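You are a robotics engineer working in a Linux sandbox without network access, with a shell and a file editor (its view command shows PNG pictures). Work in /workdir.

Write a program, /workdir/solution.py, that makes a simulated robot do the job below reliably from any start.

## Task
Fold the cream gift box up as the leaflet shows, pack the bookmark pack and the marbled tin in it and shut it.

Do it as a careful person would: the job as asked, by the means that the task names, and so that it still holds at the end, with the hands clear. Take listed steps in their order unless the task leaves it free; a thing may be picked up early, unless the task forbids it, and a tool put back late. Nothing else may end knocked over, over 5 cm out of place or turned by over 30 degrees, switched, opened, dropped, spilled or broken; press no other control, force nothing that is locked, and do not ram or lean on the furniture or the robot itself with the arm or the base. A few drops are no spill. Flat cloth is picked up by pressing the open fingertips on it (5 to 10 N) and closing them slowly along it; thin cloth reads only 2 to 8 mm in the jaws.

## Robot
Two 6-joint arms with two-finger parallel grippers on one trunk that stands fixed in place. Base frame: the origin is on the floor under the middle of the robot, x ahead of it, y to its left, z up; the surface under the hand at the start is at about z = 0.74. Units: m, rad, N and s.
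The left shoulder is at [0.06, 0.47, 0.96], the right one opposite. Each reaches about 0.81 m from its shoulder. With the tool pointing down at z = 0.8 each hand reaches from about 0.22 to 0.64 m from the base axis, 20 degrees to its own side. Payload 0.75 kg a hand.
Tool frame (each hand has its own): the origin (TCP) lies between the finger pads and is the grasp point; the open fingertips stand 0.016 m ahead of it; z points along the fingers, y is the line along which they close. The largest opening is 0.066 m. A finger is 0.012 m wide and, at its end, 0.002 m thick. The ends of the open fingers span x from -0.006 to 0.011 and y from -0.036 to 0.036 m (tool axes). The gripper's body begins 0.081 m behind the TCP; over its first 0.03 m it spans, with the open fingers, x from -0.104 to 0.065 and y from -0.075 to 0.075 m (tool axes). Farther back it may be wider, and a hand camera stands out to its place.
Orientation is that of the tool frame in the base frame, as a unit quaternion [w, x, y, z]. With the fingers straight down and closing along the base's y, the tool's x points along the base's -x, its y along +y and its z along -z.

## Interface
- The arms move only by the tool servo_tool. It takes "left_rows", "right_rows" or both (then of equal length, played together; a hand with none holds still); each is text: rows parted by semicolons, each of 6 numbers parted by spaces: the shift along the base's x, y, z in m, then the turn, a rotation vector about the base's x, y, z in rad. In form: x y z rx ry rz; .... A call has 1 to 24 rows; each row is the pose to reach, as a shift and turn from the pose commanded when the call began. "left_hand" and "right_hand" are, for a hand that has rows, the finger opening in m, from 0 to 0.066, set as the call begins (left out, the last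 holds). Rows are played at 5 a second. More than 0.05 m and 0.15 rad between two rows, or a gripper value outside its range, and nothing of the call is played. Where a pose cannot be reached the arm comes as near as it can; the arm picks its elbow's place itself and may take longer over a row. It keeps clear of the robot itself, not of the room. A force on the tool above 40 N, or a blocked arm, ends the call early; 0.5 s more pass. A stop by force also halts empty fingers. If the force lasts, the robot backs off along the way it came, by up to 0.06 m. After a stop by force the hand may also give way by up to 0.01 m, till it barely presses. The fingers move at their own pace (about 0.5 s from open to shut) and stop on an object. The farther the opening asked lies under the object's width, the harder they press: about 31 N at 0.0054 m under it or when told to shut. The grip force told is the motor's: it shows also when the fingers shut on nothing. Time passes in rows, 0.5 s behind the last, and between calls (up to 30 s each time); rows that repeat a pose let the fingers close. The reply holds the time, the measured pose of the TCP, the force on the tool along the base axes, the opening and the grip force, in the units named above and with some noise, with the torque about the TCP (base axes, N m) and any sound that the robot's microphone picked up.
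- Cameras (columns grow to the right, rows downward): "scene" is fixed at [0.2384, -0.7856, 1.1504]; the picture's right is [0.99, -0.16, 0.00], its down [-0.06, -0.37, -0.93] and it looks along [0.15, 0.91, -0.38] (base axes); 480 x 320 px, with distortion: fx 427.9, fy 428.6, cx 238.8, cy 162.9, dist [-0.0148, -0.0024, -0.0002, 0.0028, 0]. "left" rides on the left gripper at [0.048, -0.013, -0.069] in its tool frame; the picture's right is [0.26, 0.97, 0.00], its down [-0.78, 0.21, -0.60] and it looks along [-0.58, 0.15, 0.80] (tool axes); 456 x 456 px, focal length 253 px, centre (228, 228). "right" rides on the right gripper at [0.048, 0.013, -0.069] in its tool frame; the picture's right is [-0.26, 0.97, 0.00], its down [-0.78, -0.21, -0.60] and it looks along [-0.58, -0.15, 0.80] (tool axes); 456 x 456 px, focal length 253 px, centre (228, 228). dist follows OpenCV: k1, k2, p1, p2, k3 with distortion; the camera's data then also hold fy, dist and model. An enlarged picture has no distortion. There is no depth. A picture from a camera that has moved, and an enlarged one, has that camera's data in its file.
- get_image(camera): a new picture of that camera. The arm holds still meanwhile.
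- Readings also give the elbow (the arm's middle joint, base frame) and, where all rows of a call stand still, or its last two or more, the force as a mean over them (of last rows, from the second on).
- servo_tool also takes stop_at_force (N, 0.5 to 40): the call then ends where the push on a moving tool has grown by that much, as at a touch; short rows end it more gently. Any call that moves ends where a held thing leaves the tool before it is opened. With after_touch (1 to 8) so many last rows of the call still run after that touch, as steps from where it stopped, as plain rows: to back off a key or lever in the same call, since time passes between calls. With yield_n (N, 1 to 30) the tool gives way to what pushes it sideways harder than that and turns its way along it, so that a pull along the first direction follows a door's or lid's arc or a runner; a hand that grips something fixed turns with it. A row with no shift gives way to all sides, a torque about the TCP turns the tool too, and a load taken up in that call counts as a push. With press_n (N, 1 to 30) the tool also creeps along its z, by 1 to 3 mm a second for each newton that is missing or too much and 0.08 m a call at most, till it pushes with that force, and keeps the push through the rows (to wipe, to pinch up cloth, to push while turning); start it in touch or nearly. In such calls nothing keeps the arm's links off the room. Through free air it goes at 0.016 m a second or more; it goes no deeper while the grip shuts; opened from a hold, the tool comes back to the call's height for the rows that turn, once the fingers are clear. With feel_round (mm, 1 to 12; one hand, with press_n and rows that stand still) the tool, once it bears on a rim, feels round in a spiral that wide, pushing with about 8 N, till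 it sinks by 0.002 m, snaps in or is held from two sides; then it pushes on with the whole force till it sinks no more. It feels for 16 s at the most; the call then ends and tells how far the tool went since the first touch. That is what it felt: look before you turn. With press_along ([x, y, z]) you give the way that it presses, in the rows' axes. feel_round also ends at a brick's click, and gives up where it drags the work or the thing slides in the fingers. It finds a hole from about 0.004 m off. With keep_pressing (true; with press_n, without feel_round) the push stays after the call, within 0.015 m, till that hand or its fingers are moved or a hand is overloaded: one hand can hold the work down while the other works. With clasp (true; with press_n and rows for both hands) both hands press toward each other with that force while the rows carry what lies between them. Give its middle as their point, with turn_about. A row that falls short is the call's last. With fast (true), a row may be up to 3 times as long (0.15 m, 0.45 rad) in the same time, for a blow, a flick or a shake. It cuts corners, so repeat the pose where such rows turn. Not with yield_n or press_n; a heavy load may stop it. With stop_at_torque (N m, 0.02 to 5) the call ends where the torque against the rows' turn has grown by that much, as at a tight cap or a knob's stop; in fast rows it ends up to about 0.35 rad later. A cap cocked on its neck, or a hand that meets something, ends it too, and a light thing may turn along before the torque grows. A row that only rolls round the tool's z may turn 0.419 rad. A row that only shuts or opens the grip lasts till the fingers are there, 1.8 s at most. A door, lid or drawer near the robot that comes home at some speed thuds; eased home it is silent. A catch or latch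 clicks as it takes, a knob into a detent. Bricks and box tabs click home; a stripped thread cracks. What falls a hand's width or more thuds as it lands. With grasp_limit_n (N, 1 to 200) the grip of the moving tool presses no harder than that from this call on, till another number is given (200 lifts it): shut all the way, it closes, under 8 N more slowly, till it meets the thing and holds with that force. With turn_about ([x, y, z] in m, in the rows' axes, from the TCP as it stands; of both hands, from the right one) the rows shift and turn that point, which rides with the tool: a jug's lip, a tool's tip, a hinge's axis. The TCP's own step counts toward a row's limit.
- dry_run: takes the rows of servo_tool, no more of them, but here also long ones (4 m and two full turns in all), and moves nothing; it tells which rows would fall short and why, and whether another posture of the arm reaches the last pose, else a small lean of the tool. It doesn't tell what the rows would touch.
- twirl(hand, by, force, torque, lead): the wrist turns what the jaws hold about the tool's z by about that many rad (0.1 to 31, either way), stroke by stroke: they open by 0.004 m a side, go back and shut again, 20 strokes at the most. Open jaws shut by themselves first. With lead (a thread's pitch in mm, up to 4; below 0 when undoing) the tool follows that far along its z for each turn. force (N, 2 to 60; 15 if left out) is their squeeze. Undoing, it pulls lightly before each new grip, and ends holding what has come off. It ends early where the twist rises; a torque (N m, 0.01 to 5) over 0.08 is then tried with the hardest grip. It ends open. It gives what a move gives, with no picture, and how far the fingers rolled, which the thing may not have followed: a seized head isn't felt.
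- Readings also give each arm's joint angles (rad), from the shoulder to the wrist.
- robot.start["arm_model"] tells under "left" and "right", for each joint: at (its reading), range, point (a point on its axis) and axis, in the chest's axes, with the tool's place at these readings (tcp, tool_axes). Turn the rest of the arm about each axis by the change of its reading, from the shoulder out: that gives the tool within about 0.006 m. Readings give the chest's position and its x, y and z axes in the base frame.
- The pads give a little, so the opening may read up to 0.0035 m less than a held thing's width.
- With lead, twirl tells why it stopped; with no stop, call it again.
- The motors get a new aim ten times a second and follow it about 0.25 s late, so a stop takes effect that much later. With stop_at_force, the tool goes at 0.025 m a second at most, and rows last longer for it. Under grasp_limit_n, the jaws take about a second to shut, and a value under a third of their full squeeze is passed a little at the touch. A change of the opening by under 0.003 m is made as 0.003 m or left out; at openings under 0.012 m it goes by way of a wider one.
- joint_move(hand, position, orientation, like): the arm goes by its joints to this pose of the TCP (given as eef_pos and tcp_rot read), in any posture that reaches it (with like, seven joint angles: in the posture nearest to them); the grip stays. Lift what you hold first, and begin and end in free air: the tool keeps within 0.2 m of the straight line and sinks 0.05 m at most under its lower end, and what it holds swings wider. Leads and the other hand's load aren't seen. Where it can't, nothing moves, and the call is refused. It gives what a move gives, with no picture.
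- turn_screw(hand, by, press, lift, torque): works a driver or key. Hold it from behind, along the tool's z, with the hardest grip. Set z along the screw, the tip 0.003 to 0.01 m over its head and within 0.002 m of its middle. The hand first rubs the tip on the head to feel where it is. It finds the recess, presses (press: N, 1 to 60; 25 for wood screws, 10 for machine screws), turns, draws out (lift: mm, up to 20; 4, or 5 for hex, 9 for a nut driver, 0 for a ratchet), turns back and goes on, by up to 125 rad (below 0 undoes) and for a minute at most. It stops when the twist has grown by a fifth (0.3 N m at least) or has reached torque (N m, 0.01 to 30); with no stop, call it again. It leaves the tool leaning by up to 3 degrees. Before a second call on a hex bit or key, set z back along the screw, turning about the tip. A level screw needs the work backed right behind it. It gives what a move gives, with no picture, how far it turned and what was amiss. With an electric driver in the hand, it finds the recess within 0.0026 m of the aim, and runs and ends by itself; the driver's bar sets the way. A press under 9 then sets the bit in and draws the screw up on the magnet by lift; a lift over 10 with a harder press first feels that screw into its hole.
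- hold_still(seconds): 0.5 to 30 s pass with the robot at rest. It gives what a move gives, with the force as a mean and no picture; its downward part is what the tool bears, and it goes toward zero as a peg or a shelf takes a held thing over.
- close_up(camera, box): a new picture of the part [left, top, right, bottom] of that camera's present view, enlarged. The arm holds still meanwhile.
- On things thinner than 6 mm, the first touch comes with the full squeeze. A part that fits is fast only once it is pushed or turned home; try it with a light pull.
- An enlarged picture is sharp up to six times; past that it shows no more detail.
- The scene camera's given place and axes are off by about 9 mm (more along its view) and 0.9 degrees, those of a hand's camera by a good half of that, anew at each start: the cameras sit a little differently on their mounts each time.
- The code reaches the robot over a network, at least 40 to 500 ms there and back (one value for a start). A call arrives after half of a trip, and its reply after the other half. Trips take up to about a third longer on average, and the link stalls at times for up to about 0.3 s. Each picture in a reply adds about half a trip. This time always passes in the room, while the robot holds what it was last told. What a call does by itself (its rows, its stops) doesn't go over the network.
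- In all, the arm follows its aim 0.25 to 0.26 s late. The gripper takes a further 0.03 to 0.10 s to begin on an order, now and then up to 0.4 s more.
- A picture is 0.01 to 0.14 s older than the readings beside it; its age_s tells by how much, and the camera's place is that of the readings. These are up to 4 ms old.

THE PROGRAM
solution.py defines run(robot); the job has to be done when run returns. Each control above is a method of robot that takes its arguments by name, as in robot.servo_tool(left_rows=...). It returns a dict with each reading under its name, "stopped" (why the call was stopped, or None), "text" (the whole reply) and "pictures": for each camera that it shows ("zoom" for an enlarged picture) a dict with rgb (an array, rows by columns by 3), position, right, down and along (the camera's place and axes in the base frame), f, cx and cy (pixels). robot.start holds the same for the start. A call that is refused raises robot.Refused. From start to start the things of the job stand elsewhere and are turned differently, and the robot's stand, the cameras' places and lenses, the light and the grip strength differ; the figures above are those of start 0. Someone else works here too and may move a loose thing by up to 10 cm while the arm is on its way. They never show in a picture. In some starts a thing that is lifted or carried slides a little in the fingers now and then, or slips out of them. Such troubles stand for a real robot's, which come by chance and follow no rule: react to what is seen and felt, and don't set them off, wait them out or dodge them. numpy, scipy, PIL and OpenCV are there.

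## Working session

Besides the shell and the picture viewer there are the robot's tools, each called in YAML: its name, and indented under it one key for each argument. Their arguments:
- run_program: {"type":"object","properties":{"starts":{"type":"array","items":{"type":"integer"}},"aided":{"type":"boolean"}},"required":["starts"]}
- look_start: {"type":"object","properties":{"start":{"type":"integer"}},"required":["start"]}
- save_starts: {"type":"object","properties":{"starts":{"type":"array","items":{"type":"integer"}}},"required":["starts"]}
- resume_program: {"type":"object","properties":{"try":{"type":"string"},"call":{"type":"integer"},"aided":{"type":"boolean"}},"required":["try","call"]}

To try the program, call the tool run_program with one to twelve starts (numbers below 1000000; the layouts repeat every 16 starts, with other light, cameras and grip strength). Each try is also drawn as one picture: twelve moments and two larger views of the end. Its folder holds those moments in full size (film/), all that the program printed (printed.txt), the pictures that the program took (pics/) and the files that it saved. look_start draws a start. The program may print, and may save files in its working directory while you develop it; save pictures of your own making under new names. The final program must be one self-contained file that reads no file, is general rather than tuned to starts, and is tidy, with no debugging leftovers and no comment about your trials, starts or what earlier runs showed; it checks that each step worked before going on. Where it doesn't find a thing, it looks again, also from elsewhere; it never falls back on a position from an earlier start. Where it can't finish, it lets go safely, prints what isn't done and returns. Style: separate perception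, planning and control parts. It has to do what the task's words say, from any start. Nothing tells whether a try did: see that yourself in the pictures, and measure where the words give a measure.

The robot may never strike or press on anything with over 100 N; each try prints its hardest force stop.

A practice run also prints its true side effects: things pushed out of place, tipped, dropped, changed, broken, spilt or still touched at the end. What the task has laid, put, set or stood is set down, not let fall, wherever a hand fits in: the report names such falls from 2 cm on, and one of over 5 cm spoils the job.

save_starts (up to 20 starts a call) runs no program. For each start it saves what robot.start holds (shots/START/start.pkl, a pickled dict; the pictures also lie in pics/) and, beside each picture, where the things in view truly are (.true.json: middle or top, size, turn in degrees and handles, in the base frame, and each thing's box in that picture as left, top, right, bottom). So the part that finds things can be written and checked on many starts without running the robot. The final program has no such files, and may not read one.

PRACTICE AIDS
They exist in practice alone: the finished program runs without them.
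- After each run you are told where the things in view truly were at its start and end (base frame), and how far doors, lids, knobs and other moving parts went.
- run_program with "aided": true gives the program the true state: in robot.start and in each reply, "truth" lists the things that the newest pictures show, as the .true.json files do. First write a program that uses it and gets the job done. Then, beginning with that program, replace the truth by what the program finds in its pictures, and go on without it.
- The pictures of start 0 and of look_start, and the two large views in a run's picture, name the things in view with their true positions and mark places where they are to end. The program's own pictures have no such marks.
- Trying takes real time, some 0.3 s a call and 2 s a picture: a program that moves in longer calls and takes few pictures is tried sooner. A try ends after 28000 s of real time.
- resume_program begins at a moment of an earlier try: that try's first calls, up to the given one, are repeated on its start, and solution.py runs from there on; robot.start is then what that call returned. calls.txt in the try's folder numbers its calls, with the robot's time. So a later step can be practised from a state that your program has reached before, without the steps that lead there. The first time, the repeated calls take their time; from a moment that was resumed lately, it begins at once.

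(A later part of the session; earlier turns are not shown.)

```bash
cd /workdir; cat src/h_folding.py
```

```text
class Folder(Worker):
    """Folds the box."""

    def fold_up(self, name, flat=False):
        """Folds a panel up with one hand, in as many goes as it takes to stay up.
        A panel counts as `flat`, however it looks, till the fingers have had a hold of it."""
        site, tilts = CLAW_SITES[name], [-2.5, -.5, -4.]
        self.bring(name)
        for _ in range(10):
            self.approach('left', claw_aim(site, 14, 0, WIDE, HOVER), creases=site.creases[:1])
            angle = 0. if flat else max(0., sum(self.box[crease] for crease in site.creases))
            claw = next((claw for claw in site.claws if angle < claw.below), None)
            if claw is None:
                return
            if not self.bring(name):
                flat = not self._claw(site, claw, angle, tilts[0] * (angle < 22))
                if flat:
                    tilts.append(tilts.pop(0))
        raise Trouble('the %s does not stay up' % name)

    def _claw(self, site, claw, angle, tilt, press=15.5):
        """One finger stands on the card. The other closes on the panel's edge, and the hand rolls.
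        Tells whether the fingers got a hold."""
        arm = self.arms['left']
        reach, height = site.length * heading(angle)
        inset = min(60 - reach, claw.inset)
        stance = lambda *state: claw_aim(site, inset, *state)
        trace = lambda aims, opening=None, **settings: self.trace('left', aims, opening, **settings)
        self.box.expect_between(site.creases[0], angle - 4, 104 if claw.pinch else angle + 40)
        for name, crease in self.box.creases.items():
            if crease.parent in site.creases:
                self.box.expect(name, self.box[name] - 7 * bool(claw.pinch), 2.4 + 3 * bool(claw.pinch))
        trace([stance(tilt, WIDE, height + 20)])
        trace([stance(tilt, WIDE, *stage) for stage in ((10, 0), (6, 0), (0, 0), (0, press / 2), (0, press))], step=20)
        least = inset + reach - 13 if angle < 8 else claw.closing
        for tilt in tilt + np.arange(4.):
            trace([stance(tilt, inset + reach, 0, press, claw.pull)], least, squeeze=9 + .8 * claw.pull, hold=3)
            if arm.opening < 62:
                break
        if angle < 8 and arm.opening < least + 2.5:
            trace([stance(tilt, arm.opening, lift) for lift in (2, 25)])
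            return False
        standing = arm.opening - reach
        rolls = np.linspace(tilt, claw.roll, 1 + int(np.ceil((claw.roll - tilt) / 8.2)))[1:]
        openings = [max(claw.closing, claw_opening(site.length, height, standing, roll)) for roll in rolls]
        trace([stance(roll, opening, 0, press, claw.pull * (roll < 20)) for roll, opening in zip(rolls, openings)],
              claw.closing)
        held, pinching = arm.opening >= claw.lost, claw.pinch and arm.opening < 39
        if pinching:
            openings = np.linspace(arm.opening, max(7, claw.closing), 5)
            trace([stance(claw.roll, opening, 0, .7 * press) for opening in openings], claw.closing,
                  squeeze=22, hold=5 * claw.pinch)
        trace([stance(claw.roll, openings[-1] + 5, 0, 3.5)], arm.opening + 3.2 if arm.opening > 12 else None)
        if pinching:
            for roll, opening, force in RELEASE:
                if opening > arm.opening + 3:
                    trace([stance(roll, opening + 2.5, 0, force)], opening, squeeze=FULL_SQUEEZE)
            trace([stance(18, 38, 2), stance(10, 38, 8)], 38)
            trace([stance(8, 50, 10), stance(0, 50, site.length + 15)], 50)
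        else:
            narrow, wide = arm.opening, np.clip(arm.opening + 13, 50, WIDE)
            trace([stance(.7 * claw.roll, (narrow + wide) / 2, 1, 3), stance(.5 * claw.roll, wide, 4),
                   stance(.4 * claw.roll, wide, 8), stance(0, wide, .8 * site.length + 20)], wide, squeeze=FULL_SQUEEZE)
        return held

    def turn_ears(self, names, hold, peak, enough):
        """Turns ears in, as far as `peak`, till they rest at `enough`. The other hand holds the box."""
        holding = False
        for name in names:
            ear = EARS[name]
            for go in range(4):
                self.approach(ear.hand, ear_aim(ear, self.box[name], HOVER + 5), 40, creases=[name])
                if self.box[name] >= enough - 8 * go:
                    break
                if go == 3:
                    raise Trouble('the %s does not stay in' % name)
                if not holding:
                    self.hold_down(hold)
                    holding = True
                self._turn_ear(name, peak)
        if holding:
            self.let_go(hold.hand)
            self.park(hold.hand)

    def _turn_ear(self, name, peak, force=1.4):
        ear, start, side = EARS[name], self.box[name], self.box.creases[name].parent
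        outward, rest = 30 / np.tan(self.box[side] * DEG), springback(peak) + 6
        trace = lambda aims, opening=None, **settings: self.trace(ear.hand, aims, opening, **settings)
        self.box.expect_between(name, start - 4, rest + 12)
        self.box.unsettle([side], 4)
        trace([ear_aim(ear, start, height, outward + 2) for height in (HOVER + 5, 30)], 30)
        trace([ear_aim(ear, start, 30, outward / 2)], 4, squeeze=25, hold=2)
        trace([ear_aim(ear, angle, 30, outward / 2 * max(0, 1 - angle / 40), force)
               for angle in np.linspace(start, peak - 15, int((peak - start) / 8))[1:]], lead=.8)
        trace([ear_aim(ear, angle, force=force) for angle in (peak - 7, peak)], lead=.8, hold=10)
        trace([ear_aim(ear, rest + (peak - rest) * part, force=force * part) for part in np.linspace(1, 0, 10)[1:]])
        trace([ear_aim(ear, rest, height, outward / 2) for height in (30, 30, HOVER + 5)], 25, squeeze=FULL_SQUEEZE)

    def roll_front(self):
        """Pushes the front wall up, and folds the inner wall over the ears and down inside."""
        self.approach('right', midline_aim((-150, HOVER + 10), -30), creases=['front'])
        front, rim, inner = (max(0, self.box[crease]) for crease in FRONT_CREASES)
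        if rim + inner > 70:
            self._stand_front_up(front)
        else:
            self._fold_front_over(front, rim, inner)
        lifted = pressing(HOLD_BASE_FROM_BEHIND).raised(6)
        self.trace('left', [lifted.shifted([0, *shift]) for shift in ((0, 0), (37, 55), (95, 62))])
        self.trace('left', [pressing(HOLD_BACK_WALL).raised(height) for height in (40, 12)], HOLD_BACK_WALL.opening)
        self.press_on(HOLD_BACK_WALL)
        for pose in FOLD_DOWN:
            self.trace('right', [fold_aim(pose)], pose.opening, step=8, turn_step=5.7, lead=.8)

    def _fold_front_over(self, front, rim, inner):
        folding = lambda poses: [fold_aim(pose, front, rim, inner) for pose in poses]
        if front < 20:
            start = [midline_aim(point, -40, push=push) for point, push in SCOOP]
        else:
            start = [folding(FOLD_OVER[0])[0].raised(0).shifted([0, -12, 0])]
        self.travel('right', start[0].raised(35).shifted([0, -6, 0]).at(self.box.spot), 0)
        self.hold_down(HOLD_BASE_FROM_BEHIND)
        self.trace('right', start, step=12)
        for stage in FOLD_OVER:
            self.trace('right', folding(stage), stage[0].opening, step=13, lead=.8)

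    def _stand_front_up(self, front):
        """Raises a front wall whose inner wall is folded over already."""
        angles = np.linspace(min(front, 80), 85, 6)
        outside = wall_aim(angles[0]).shifted([0, -14, 0])
        self.travel('right', outside.raised(40).at(self.box.spot), 44)
        self.hold_down(HOLD_BASE_FROM_BEHIND)
        self.trace('right', [outside.raised(10), outside.raised(4)] + [wall_aim(angle, 1.5) for angle in angles],
                   step=12, lead=.8)

    def pinch_tabs_home(self):
        """Pinches the inner wall to the front wall. Rocking the hand outward lifts the tabs over the
        floor of the box. Once the walls lie together, the tabs are worked down into their slots."""
        arm, height = self.arms['right'], 19
        trace = lambda aims, opening=None, **settings: self.trace('right', aims, opening, lead=0, **settings)
        pinch = lambda lean, force=0.: midline_aim((-58.5, height), lean, 4.75, (0, -force))
        trace([pinch(3, 3)], 0, step=5, hold=5)
        if arm.opening < 3:
            raise Trouble('the front wall is not between the fingers')
        for _ in range(9):
            if self.tabs_are_home() or height < 8:
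                break
            trace([pinch(-np.interp(arm.opening, (9, 16), (5, 15)), 2)], squeeze=FULL_SQUEEZE, turn_step=3.4, hold=3)
            trace([pinch(0, 1)], turn_step=3.4, hold=3)
            if arm.opening < 10 and not self.tabs_are_home():
                trace([pinch(5, 7), pinch(0, 4)], turn_step=2, hold=1)
                height -= 4
                if not self.tabs_are_home():
                    trace([pinch(0, force) for force in (4, 4, 8, 12)], 0, squeeze=14, hold=2)
        height = arm.pose.tip[2] - TABLE
        trace([pinch(0)], hold=1)
        trace([pinch(0)], 24, squeeze=FULL_SQUEEZE, hold=3)
        self.let_go('right')
        self.let_go('left')

    def tabs_are_home(self):
        return self.motion.clicks >= TABS

    def front_stands(self):
        """Looks whether the front wall stands, or how far it has sprung back."""
        for name in FRONT_EARS:
            self.box.expect(name, 86, 2.4)
        self.box.unsettle(('near side', 'far side') + BACK_EARS, 4)
        self.park('left')
        guesses = [dict(zip(FRONT_CREASES, state)) for state in FRONT_STATES]
        self.inspect('right', self.box, (0, -70, 25), ['front'], guesses)
        return self.box['front'] > 80

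    def press(self, hold, force):
        self.hold_down(hold, force / 2)
        self.trace(hold.hand, [pressing(hold, force)], hold=5)
        self.let_go(hold.hand)

    def raise_back(self):
        """Lifts the lid by a wing till the back wall stands, so that its crease sets."""
        box = self.box
        trace = lambda aims, opening=None, **settings: self.trace('left', aims, opening, **settings)
        self.approach('left', wing_aim(box['back'], box['lid']).raised(55), 40)
        back, lid = box['back'], box['lid']
        self.hold_down(HOLD_BASE_FROM_FRONT)
        box.expect_between('back', back - 4, 55)
        box.expect_between('lid', lid - 6, lid + 16)
        trace([wing_aim(back, lid).raised(height) for height in (40, 0)], 30, step=15)
        trace([wing_aim(back, lid)], 0, squeeze=12, hold=5)
        trace([wing_aim(angle, lid + angle / 5, 1) for angle in np.linspace(back, 40, 7)[1:]], lead=.8)
        trace([wing_aim(angle, lid + 8, 1) for angle in np.linspace(40, 80, 7)[1:]], lead=.8, hold=10)
        trace([wing_aim(42 + 38 * part, lid + 2 + 6 * part, part) for part in np.linspace(1, 0, 7)[1:]], lead=0)
        trace([wing_aim(42, lid + 2).raised(height) for height in (0, 0, 50)], 20, squeeze=FULL_SQUEEZE, lead=0)
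        self.let_go('right')

    def swing_lid(self):
        """The left hand swings the lid over while the right one holds the box."""
        left = lambda aims: self.trace('left', aims, lead=.8)
        back, lid = self.box['back'], self.box['lid']
        upright = max(22, lid)
        self.travel('left', lid_aim(back, lid, 85, 42, gap=25).at(self.box.spot))
        self.hold_down(HOLD_RIM_LOW, 13)
        left([lid_aim(back, lid, 85, 42, gap=5)]
             + [lid_aim(back + (82 - back) * part, lid + (upright - lid) * part, 85 + 3 * part, 42, 1.2 * part)
                for part in np.linspace(0, 1, 8)])
        left([lid_aim(82 + 8 * min(1, 3 * part), max(upright, 22 + 28 * part), 88 - 36 * part, 42 - 7 * part,
                      1.5 + 1.5 * part) for part in np.linspace(0, 1, 8)[1:]])
        left([lid_aim(90, 54, 55, 35, 3), lid_aim(90, 58, 59, 35, 3), lowering_aim(151, 2.5)])
        self.trace('right', [midline_aim((-55, height), -50) for height in (52, 57)], hold=1)
        self.trace('right', [midline_aim((-100, 62), -50)])

    def catch_lid(self, slope):
        """The left hand comes down on a lid that stands ajar."""
        self.travel('right', (BEFORE_FLAP if slope < LOW_LID else BEFORE_RIM).at(self.box.spot), 0)
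        self.travel('left', lowering_aim(slope - 3, 0).shifted([0, 12, 25]).at(self.box.spot))
        self.trace('left', [lowering_aim(slope - 3, 0).shifted([0, 6, 6]), lowering_aim(max(slope, 151), 0)], step=10)

    def tuck_flap(self):
        """The right hand guides the flap in behind the front wall as the left one lowers the lid."""
        flap = min(self.box['flap'], 55)
        tucking = lambda slope, angle: flap_aim(slope, angle, force=(angle - flap) / 14)
        self.trace('right', [BEFORE_FLAP, flap_aim(150, flap, 16)])
        self.trace('right', [tucking(149, angle) for angle in np.linspace(flap, 77, 4)], lead=.8)
        self.arms['left'].trim *= 0
        for stage in TUCK_IN:
            self.motion.move({'left': [lowering_aim(slope).at(self.box.spot) for slope, _ in stage],
                              'right': [tucking(*state).at(self.box.spot) for state in stage]}, lead=.6)

    def press_lid_home(self):
        """The left hand presses the lid down. If the flap stands on the rim, the right one nudges it off."""
        arm = self.arms['left']
        self.trace('right', [midline_aim((-70, 60), -40)])
        self.trace('left', [lowering_aim(171)], hold=1)
        if arm.pose.tip[2] - arm.goal.tip[2] > 4.5:
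            self.trace('left', [lowering_aim(163, 2)])
            self.trace('right', [midline_aim((y, 60), -40, push=(4, 0)) for y in (-56, -50, -44)], step=6)
            self.trace('left', [lowering_aim(168)])
        self.trace('right', [midline_aim(point, -40) for point in ((-75, 64), (-110, 80))])
        self.trace('left', [lowering_aim(slope, 5) for slope in (174, 177, 179)], hold=3)
        self.motion.move({'left': [arm.goal.raised(z).shifted([0, y, 0]) for y, z in ((0, 10), (20, 40), (40, 90))]})

    def lid_gap(self):
        """Looks by how many degrees the lid stands open."""
        self.park('left')
        for crease, angle in zip(LID_CREASES, LID_STATES[2]):
            self.box.expect(crease, angle, 5)
        guesses = [dict(zip(LID_CREASES, state)) for state in LID_STATES]
        self.inspect('right', self.box, (0, 0, 45), ['back', 'lid'], guesses, 36)
        return 180 - self.box['back'] - self.box['lid']


class Packer(Folder):
    """Puts the items into the box."""

    def find(self, item):
        """Looks where an item was last seen, and then all over the table."""
        try:
            self.inspect('right', item)
        except Trouble:
            if not self.watch.search_item(item, self.scan('right', SEARCH_PLACES)):
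                raise Trouble('the %s is not to be found' % item.name)
        item.level = CARD * is_in_box(item, self.box)

    def clear_away(self, item):
        goal = parking_spot(item, self.watch.ground, self.watch.others(item))
        self.slide(item, lambda: item_stroke(item, goal, self.watch.ground),
                   lambda: np.linalg.norm(goal[:2] - item.spot[:2]) < 25)

    def is_packed(self, item):
        self.find(item)
        if item.level and not self.watch.look('right', self.box, (NEAR, MOVED)):
            self.inspect('right', self.box)
        return is_packed(item, self.box, self.watch.items)

    def pack(self, item):
        """Takes an item from where it lies and sets it down in its part of the box."""
        place = room_for(item, self.box, self.watch.items).mean(0)
        plan = lambda: packing_moves(item, self.box, place, self.watch.ground, self.watch.others(item))
        if plan() is None and not item.level:
            self.clear_away(item)
        take, put, yaw = plan() or (None,) * 3
        if take is None:
            raise Trouble('the %s cannot be taken where it lies' % item.name)
        self.approach('right', take.raised(HOVER), thing=item)
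        self.trace('right', [take.raised(height) for height in (45, 25)], thing=item, lead=.8)
        self.trace('right', [take], thing=item, step=12, lead=0)
        self.trace('right', [take], 0, item, squeeze=16, hold=6, lead=0)
        try:
            self._carry(item, take.at(item.spot), put.at(self.box.spot))
            self._look_past(item, put)
            slip = self.watch.slip_in_hand('right', item, self.box.spot[2] + yaw, put.tip[2] - CARD)
            self._set_down(put.shifted(-slip @ frame_of(self.box.spot)[0]), self.box)
        except Trouble:
            if self._holds(item):
                self._carry(item, self.arms['right'].goal, take.at(item.spot))
                self._set_down(take, item)
            else:
                item.values[:2] = self.arms['right'].pose.tip[:2]
            raise
        item.values[:] = *to_world(self.box.spot, [*place, 0])[0, :2], wrapped(self.box.spot[2] + yaw)
        item.level = CARD

    def _holds(self, item):
        return abs(self.arms['right'].opening - item.width) < 6

    def _carry(self, item, start, end):
        """Takes the item in the hand from the aim `start` to just over the aim `end`."""
        start, end = (goal.raised(TABLE + CLEARANCE - goal.tip[2]) for goal in (start, end))
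        for path in ([start], swing('right', start, end, .14)):
            if self._holds(item):
                self.motion.move({'right': path}, step=45, carrying=True)
        if not self._holds(item):
            raise Trouble('the %s is not in the hand' % item.name)

    def _look_past(self, item, put):
        """Looks how the box lies under the item in the hand."""
        for height in (0, 70):
            if height:
                self.trace('right', [put.raised(CLEARANCE + height)], carrying=True)
            if self.watch.look('right', self.box, (NEAR, MOVED), item):
                return
        raise Trouble('the box does not show')

    def _set_down(self, goal, thing):
        """Lowers the item in the hand to an aim in the frame of `thing`, and lets it go."""
        trace = lambda aims, opening=None, **settings: self.trace('right', aims, opening, thing, **settings)
        trace([goal.raised(height) for height in (CLEARANCE - goal.tip[2], 35)], lead=.8, carrying=True)
        trace([goal.raised(12), goal.raised(-1)], step=12, lead=0, carrying=True)
        trace([goal, goal, goal.raised(HOVER + 10)], self.arms['right'].opening + 12, squeeze=FULL_SQUEEZE, lead=0)
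```

```bash
cd /workdir; cat src/i_job.py src/f_watch.py src/g_skills.py
```

```text
# ======================================================================================
# The job
# ======================================================================================

class Job(Packer):
    """The steps of the job. Each begins by looking, so that it can be taken again."""

    strip_is_creased = False

    def steps(self):
        return [('find the things', self.survey),
                ('make room', self.make_room),
                ('lay the blank ready', self.lay_ready),
                ('fold the sides up', self.fold_sides),
                ('crease the inner wall', self.crease_strip),
                ('turn the back ears in', self.turn_back_ears),
                ('turn the front ears in', self.turn_front_ears),
                ('lock the front wall', self.lock_front),
                ('fold the wings and the flap up', self.fold_lid),
                ('raise the back wall', self.fold_back),
                *(('pack the ' + item.name, functools.partial(self.pack_item, item)) for item in self.watch.items),
                ('shut the box', self.shut)]

    def survey(self):
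        watch = self.watch
        watch.search_blank()
        watch.calibration.spots.append(self.box.spot)
        for hand in HANDS:
            if self.calibrate(hand, 5) < 2:
                raise Trouble('the blank does not show')
            watch.survey += self.scan(hand)
        for item in watch.items:
            if not watch.search_item(item, watch.survey[-8:]):
                self.find(item)
        watch.map_table()

    def make_room(self):
        for item in sorted(self.watch.items, key=lambda item: item.spot[1]):
            if item.doubts[0] >= TOUCHED[0]:
                self.find(item)
            if is_in_the_way(item):
                self.clear_away(item)

    def lay_ready(self):
        self.bring('near side')
        self.watch.calibration.spots.append(self.box.spot)
        for hand in HANDS[::-1]:
            self.calibrate(hand, 3)

    def fold_sides(self):
        for name in ('near side', 'far side'):
            self.fold_up(name)

    def crease_strip(self):
        """Leaves the edge of the inner wall standing off the table, for a finger to get under."""
        self.fold_up('strip', flat=True)
        self.strip_is_creased = True

    def turn_back_ears(self):
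        self.bring('back ears')
        self.turn_ears(BACK_EARS, HOLD_FRONT_WALL, 166, 80)

    def turn_front_ears(self):
        self.bring('front ears')
        self.turn_ears(FRONT_EARS, HOLD_BACK_WALL, 153, 78)

    def lock_front(self):
        if not self.front_stands():
            self.motion.clicks = 0
        if not self.tabs_are_home():
            if self.box['front'] < 10 and not self.strip_is_creased:
                self.crease_strip()
            self.bring('front')
            self.strip_is_creased = False
            self.roll_front()
            self.pinch_tabs_home()
            if not (self.tabs_are_home() and self.front_stands()):
                raise Trouble('the tabs have not clicked home')

    def fold_lid(self):
        for name in ('near wing', 'far wing', 'flap'):
            self.fold_up(name)

    def fold_back(self):
        self.bring('back')
        self.raise_back()
        self.inspect('left', self.box, (0, 80, 25), ['back'])

    def pack_item(self, item):
        self.bring('pack')
        self.park('left')
        if not self.is_packed(item):
            self.pack(item)
            if not self.is_packed(item):
                raise Trouble('the %s does not lie right' % item.name)

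    def shut(self):
        gap = self.lid_gap()
        if gap > 11:
            self.bring('shut')
            self.approach('right', pressing(HOLD_RIM_LOW).raised(45) if gap > 35 else BEFORE_FLAP, creases=['back'])
            if gap > 35:
                self.swing_lid()
            else:
                self.catch_lid(180 - gap)
            if 180 - gap < LOW_LID:
                self.tuck_flap()
            self.press_lid_home()
            gap = self.lid_gap()
        if 1.5 < gap <= 11:
            self.press(PRESS_LID, 6)
            gap = self.lid_gap()
        if gap > 5:
            raise Trouble('the lid does not stay shut')

    def recover(self):
        """Gets both hands clear of the work."""
        for hand in HANDS:
            self.motion.back_out(hand, self.floor)
        for hand in HANDS:
            self.motion.unflip(hand)
            self.park(hand)

    def take(self, step, tries=8):
        """Tells whether the step was done."""
        for attempt in range(tries):
            try:
                if attempt:
                    self.recover()
                step()
                return True
            except Trouble as trouble:
                print('Trouble:', trouble)
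        return False


def run(robot):
    job = Job(robot)
    steps = job.steps()
    while steps and job.take(steps[0][1]):
        steps.pop(0)
    job.take(job.recover)
    print('Not done: ' + ', '.join(name for name, _ in steps) if steps else 'The box is folded, packed and shut.')
# ======================================================================================
# Keeping track of the things
# ======================================================================================

Shot = namedtuple('Shot', 'hand picture joints opening other_arm')
OTHER_HAND = {'left': 'right', 'right': 'left'}

# How far off, and by how much turned, a thing is searched for.
NEAR, MOVED, LOST = (15, 6), (130, 45), (200, 180)
# How far the spot of a thing may be off.
AT_REST, TOUCHED = np.array([3., 3., 1.]), np.array([8., 8., 3.])


class Watch:
    """Takes pictures, and keeps track of where the things are and how far the box is folded."""

    def __init__(self, motion):
        self.motion, self.arms = motion, motion.arms
        self.box, self.items = make_box(), [make_pack(), make_tin()]
        self.known, self.ground = [self.box], None
        self.calibration = Calibration({hand: arm.eye for hand, arm in self.arms.items()})
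        pictures = motion.robot.start['pictures']
        self.survey = [self._shot(hand, pictures[hand]) for hand in HANDS]

    def _shot(self, hand, picture):
        arm = self.arms[hand]
        return Shot(hand, picture, arm.eye.joints_of(stated_camera(picture)), arm.opening,
                    self.arms[OTHER_HAND[hand]].balls())

    def shoot(self, hand):
        return self._shot(hand, self.motion.call('get_image', camera=hand)['pictures'][hand])

    def view(self, shot, thing=None):
        eye = self.arms[shot.hand].eye
        view = View(shot.picture, eye.camera(shot.joints), thing)
        view.hide_fingers(*eye.tool(shot.joints), shot.opening)
        view.hide_balls(*shot.other_arm)
        return view

    def others(self, thing):
        return [other for other in self.known if other is not thing]

    def search_blank(self):
        """Finds the blank roughly, anywhere in the scene or the latest pictures of the survey."""
        picture = self.motion.call('get_image', camera='scene')['pictures']['scene']
        scene = View(picture, stated_camera(picture), self.box)
        for arm in self.arms.values():
            scene.hide_balls(*arm.balls())
        views = [scene] + [self.view(shot, self.box) for shot in self.survey[-4:]]
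        self.box.values[:3] = search_spot(self.box, np.r_[440, 100, 0, self.box.values[3:]], views, 270, 180, 18)

    def sight_blank(self, shot):
        """Learns from a picture of the flat blank where the hand truly is. Tells whether it showed."""
        eye = self.arms[shot.hand].eye
        self.survey.append(shot)
        eye.camera_place = camera_by_fingers([s.picture for s in self.survey if s.hand == shot.hand], eye.mount)
        view = self.view(shot, self.box)
        view.camera = search_camera(self.box, view, 12 if self.calibration.count(shot.hand) < 2 else 6)
        self.box.doubts[:3] = .01
        fit = refine(self.box, self.box.values, view, UNCALIBRATED, (12, 8, 6, 4, 3, 2, 2))
        self.box.doubts[:3] = AT_REST
        if quality(fit) < .6:
            return False
        self.calibration.add(shot.hand, shot.joints, fit)
        self.box.values[:3], eye.bias = self.calibration.spots[-1], np.zeros(3)
        return True

    def search_item(self, item, shots):
        """Finds an item anywhere in some pictures. Tells whether it showed."""
        views, others = [self.view(shot, item) for shot in shots], self.others(item)
        item.level, item.doubts[:] = 0., 100
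        item.values[:] = search_spot(item, np.array([440., -60., 0.]), views, 330, 180, 9, others)
        best = max((locate(item, view, 20, 20, others) for view in views), key=quality)
        return self._adopt(item, best)

    def map_table(self):
        self.ground = TableMap([(self.view(shot), self.known) for shot in self.survey], self.known)

    def look(self, hand, thing, searches=(NEAR,), load=None, guesses=({},)):
        """Fits a thing to a new picture, searching as widely as need be. Tells whether it showed.
        `load` is an item in the hand. Each of the `guesses` gives angles that creases may have."""
        shot = self.shoot(hand)
        view = self.view(shot, thing)
        if load:
            pose = self.arms[hand].pose
            ends = np.outer(np.linspace(-.5, .5, 5), (load.length - load.width) * pose.turn[:, 0])
            view.hide_balls(pose.tcp + ends, np.full(5, .75 * load.width))
        for span, turn_span in searches:
            fits = [locate(thing.supposing(guess, (span, turn_span) != NEAR), view, span,
                           turn_span * (1 if thing.creases else 3), self.others(thing)) for guess in guesses]
            fit = max(fits, key=quality)
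            if self._adopt(thing, fit):
                self.arms[hand].eye.settle(shot.joints, fit.camera)
                return True
        return False

    def slip_in_hand(self, hand, item, yaw, grip_height):
        """Looks by how much an item in the hand lies off the middle of the fingers."""
        tip, held = self.arms[hand].pose.tip, copy.copy(item)
        held.values, held.doubts, held.level = np.r_[tip[:2], yaw], np.full(3, 100.), tip[2] - TABLE - grip_height
        view = self.view(self.shoot(hand), held)
        view.shrink(3)
        fit = locate(held, view, 18, 6, self.others(item))
        slip = fit.values - fit.camera.position + view.camera.position - tip
        return slip * [1, 1, 0] * (quality(fit) > .4)

    def _adopt(self, thing, fit):
        if quality(fit) < thing.least_quality:
            return False
        thing.values = fit.values
        thing.doubts = np.maximum(fit.doubts, np.r_[AT_REST, np.where(fit.values[3:] > 3, 2, .5)])
        if thing not in self.known:
            self.known.append(thing)
        return True


# ======================================================================================
# Skills
# ======================================================================================

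# Which way each joint turns as a hand arrives at its viewpoints, so that its friction shows.
ARRIVALS = np.array([(1, 1, 1, 1, 1, 1), (-1, -1, -1, -1, -1, -1), (1, -1, 1, -1, 1, -1), (-1, 1, -1, 1, -1, 1)])
HOVER = 70.
CLEARANCE = 75.  # of the fingertips over the table while they carry an item


class Worker:
    """Gets the hands about, looks at things, and slides them over the table."""

    def __init__(self, robot):
        self.motion = Motion(robot)
        self.watch = Watch(self.motion)
        self.arms, self.box = self.motion.arms, self.watch.box

    @property
    def floor(self):
        """The height above which a hand is clear of all the things."""
        return TABLE + max(self.box.corners()[:, 2].max() + 22, 60)

    def travel(self, hand, goal, opening=WIDE):
        self.motion.travel(hand, goal, self.floor, opening)

    def trace(self, hand, aims, opening=None, thing=None, **settings):
        """Moves a hand through aims that are given in the frame of the box, or of `thing`."""
        thing = thing or self.box
        thing.doubts[:3] = np.maximum(thing.doubts[:3], TOUCHED)
        self.motion.move({hand: [goal.at(thing.spot) for goal in aims]}, {hand: opening}, **settings)

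    def park(self, hand):
        if np.linalg.norm(self.arms[hand].goal.tip - parked(hand).tip) > 5:
            self.travel(hand, parked(hand))

    def viewpoints(self, hand, target, distances, count, near=None, slant=0.):
        return viewpoints(hand, target, distances, count, self.floor, self.watch.ground,
                          self.arms[OTHER_HAND[hand]].balls(), near, slant)

    def calibrate(self, hand, count):
        """Looks at the flat blank from several sides. Tells how many of the pictures showed it."""
        self.park(OTHER_HAND[hand])
        sightings = 0
        goals = self.viewpoints(hand, to_world(self.box.spot, BLANK_MIDDLE)[0], (340, 260, 480), count)
        for goal, signs in zip(goals, itertools.cycle(ARRIVALS)):
            self.motion.travel(hand, goal, self.floor + 50, WIDE, signs)
            sightings += self.watch.sight_blank(self.watch.shoot(hand))
        return sightings

    def scan(self, hand, places=((300, 220), (520, 220))):
        """Pictures of places on the table, to a hand's own side."""
        side, shots = np.sign(SHOULDER[hand][1]), []
        self.park(OTHER_HAND[hand])
        for x, y in places:
            goal, = self.viewpoints(hand, np.array([x, side * y, TABLE]), (380, 450), 1)
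            self.travel(hand, goal)
            shots.append(self.watch.shoot(hand))
        return shots

    def inspect(self, hand, thing, target=(0, 0, 0), creases=(), guesses=({},), slant=0.):
        """Finds a thing from a distance, from as many viewpoints as it takes to see it and to
        make out the angles of `creases`."""
        goals = self.viewpoints(hand, to_world(thing.spot, target)[0], (280, 340, 420), 4, self.arms[hand].goal, slant)
        for k, goal in enumerate(goals):
            self.travel(hand, goal)
            searches = (NEAR, MOVED, LOST) if k and thing.creases else (NEAR, MOVED)
            if self.watch.look(hand, thing, searches, guesses=guesses) and all(map(thing.is_sure_of, creases)):
                return
        raise Trouble('the %s cannot be made out' % thing.name)

    def approach(self, hand, hover, opening=WIDE, thing=None, creases=()):
        """Brings a hand to an aim over the box, or over `thing`, and looks how that lies."""
        thing = thing or self.box
        goal = hover.at(thing.spot)
        if not self.arms[OTHER_HAND[hand]].goal.force.any():
            self.park(OTHER_HAND[hand])
        self.travel(hand, goal, opening)
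        seen = self.watch.look(hand, thing) and all(map(thing.is_sure_of, creases))
        if not seen:
            self.inspect(hand, thing, hover.tip * [.7, .7, 0], creases)
        if np.linalg.norm(hover.at(thing.spot).tip - goal.tip) > 25:
            raise Trouble('the %s has moved' % thing.name)
        if not seen:
            self.travel(hand, hover.at(thing.spot), opening)

    def hold_down(self, hold, force=12.):
        self.travel(hold.hand, pressing(hold).raised(12).at(self.box.spot), hold.opening)
        self.press_on(hold, force)

    def press_on(self, hold, force=12.):
        self.trace(hold.hand, [pressing(hold).raised(5)] + [pressing(hold, force * part) for part in (0, .5, 1)])

    def let_go(self, hand):
        self.motion.rise(hand, self.floor - TABLE)

    def slide(self, thing, next_stroke, has_arrived):
        """Presses on a thing and slides it, stroke by stroke."""
        for _ in range(9):
            if has_arrived():
                return
            holds, spots = next_stroke()
            if not len(spots):
                raise Trouble('no hand can slide the %s' % thing.name)
            first = holds[0]
            self.approach(first.hand, pressing(first).raised(HOVER), thing=thing)
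            for hold in holds[1:]:
                self.travel(hold.hand, pressing(hold).raised(HOVER).at(thing.spot))
            self._stroke(thing, holds, spots)
            if not self.watch.look(first.hand, thing):
                self.park(OTHER_HAND[first.hand])
                self.inspect(first.hand, thing)
            for hold in holds[1:]:
                self.park(hold.hand)
        raise Trouble('the %s does not slide' % thing.name)

    def bring(self, name):
        """Slides the box to where the next piece of work can be done. Tells whether it had to."""
        box, ground = self.box, self.watch.ground
        stations = list(STATIONS.values())[list(STATIONS).index(name):]
        if stations[0].suits(box, ground):
            return False
        goal = best_spot(stations[:5], box, ground)
        at_goal = lambda: (np.linalg.norm(goal[:2] - box.spot[:2]) < 8
                           and abs(wrapped(goal[2] - box.spot[2])) <= SLIGHT_TURN)
        if at_goal():
            return False
        self.slide(box, lambda: box_stroke(box, goal, ground, self.watch.others(box)),
                   lambda: at_goal() or stations[0].suits(box, ground, 6))
        return True

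    def _stroke(self, thing, holds, spots):
        force = 5. if thing is self.box else 7.
        over = lambda spot, stages: {hold.hand: [pressing(hold, press).shifted(height * UP).at(spot)
                                                 for height, press in stages] for hold in holds}
        openings = {hold.hand: hold.opening for hold in holds}
        self.motion.move(over(thing.spot, [(7, 0), (0, 0), (0, force)]), openings, step=25)
        thing.doubts[:3] = TOUCHED
        paths = {hold.hand: dragging(hold, np.vstack([thing.spot, spots]), force) for hold in holds}
        self.motion.move(paths, step=22, turn_step=4, lead=.8)
        self.motion.move({hand: path[-1:] for hand, path in paths.items()}, hold=1, lead=0)
        thing.values[:3] = spots[-1]
        self.motion.move(over(spots[-1], [(0, 0), (12, 0)]))
        self.motion.move(over(spots[-1], [(HOVER + 30, 0)]), {hold.hand: WIDE for hold in holds})
```

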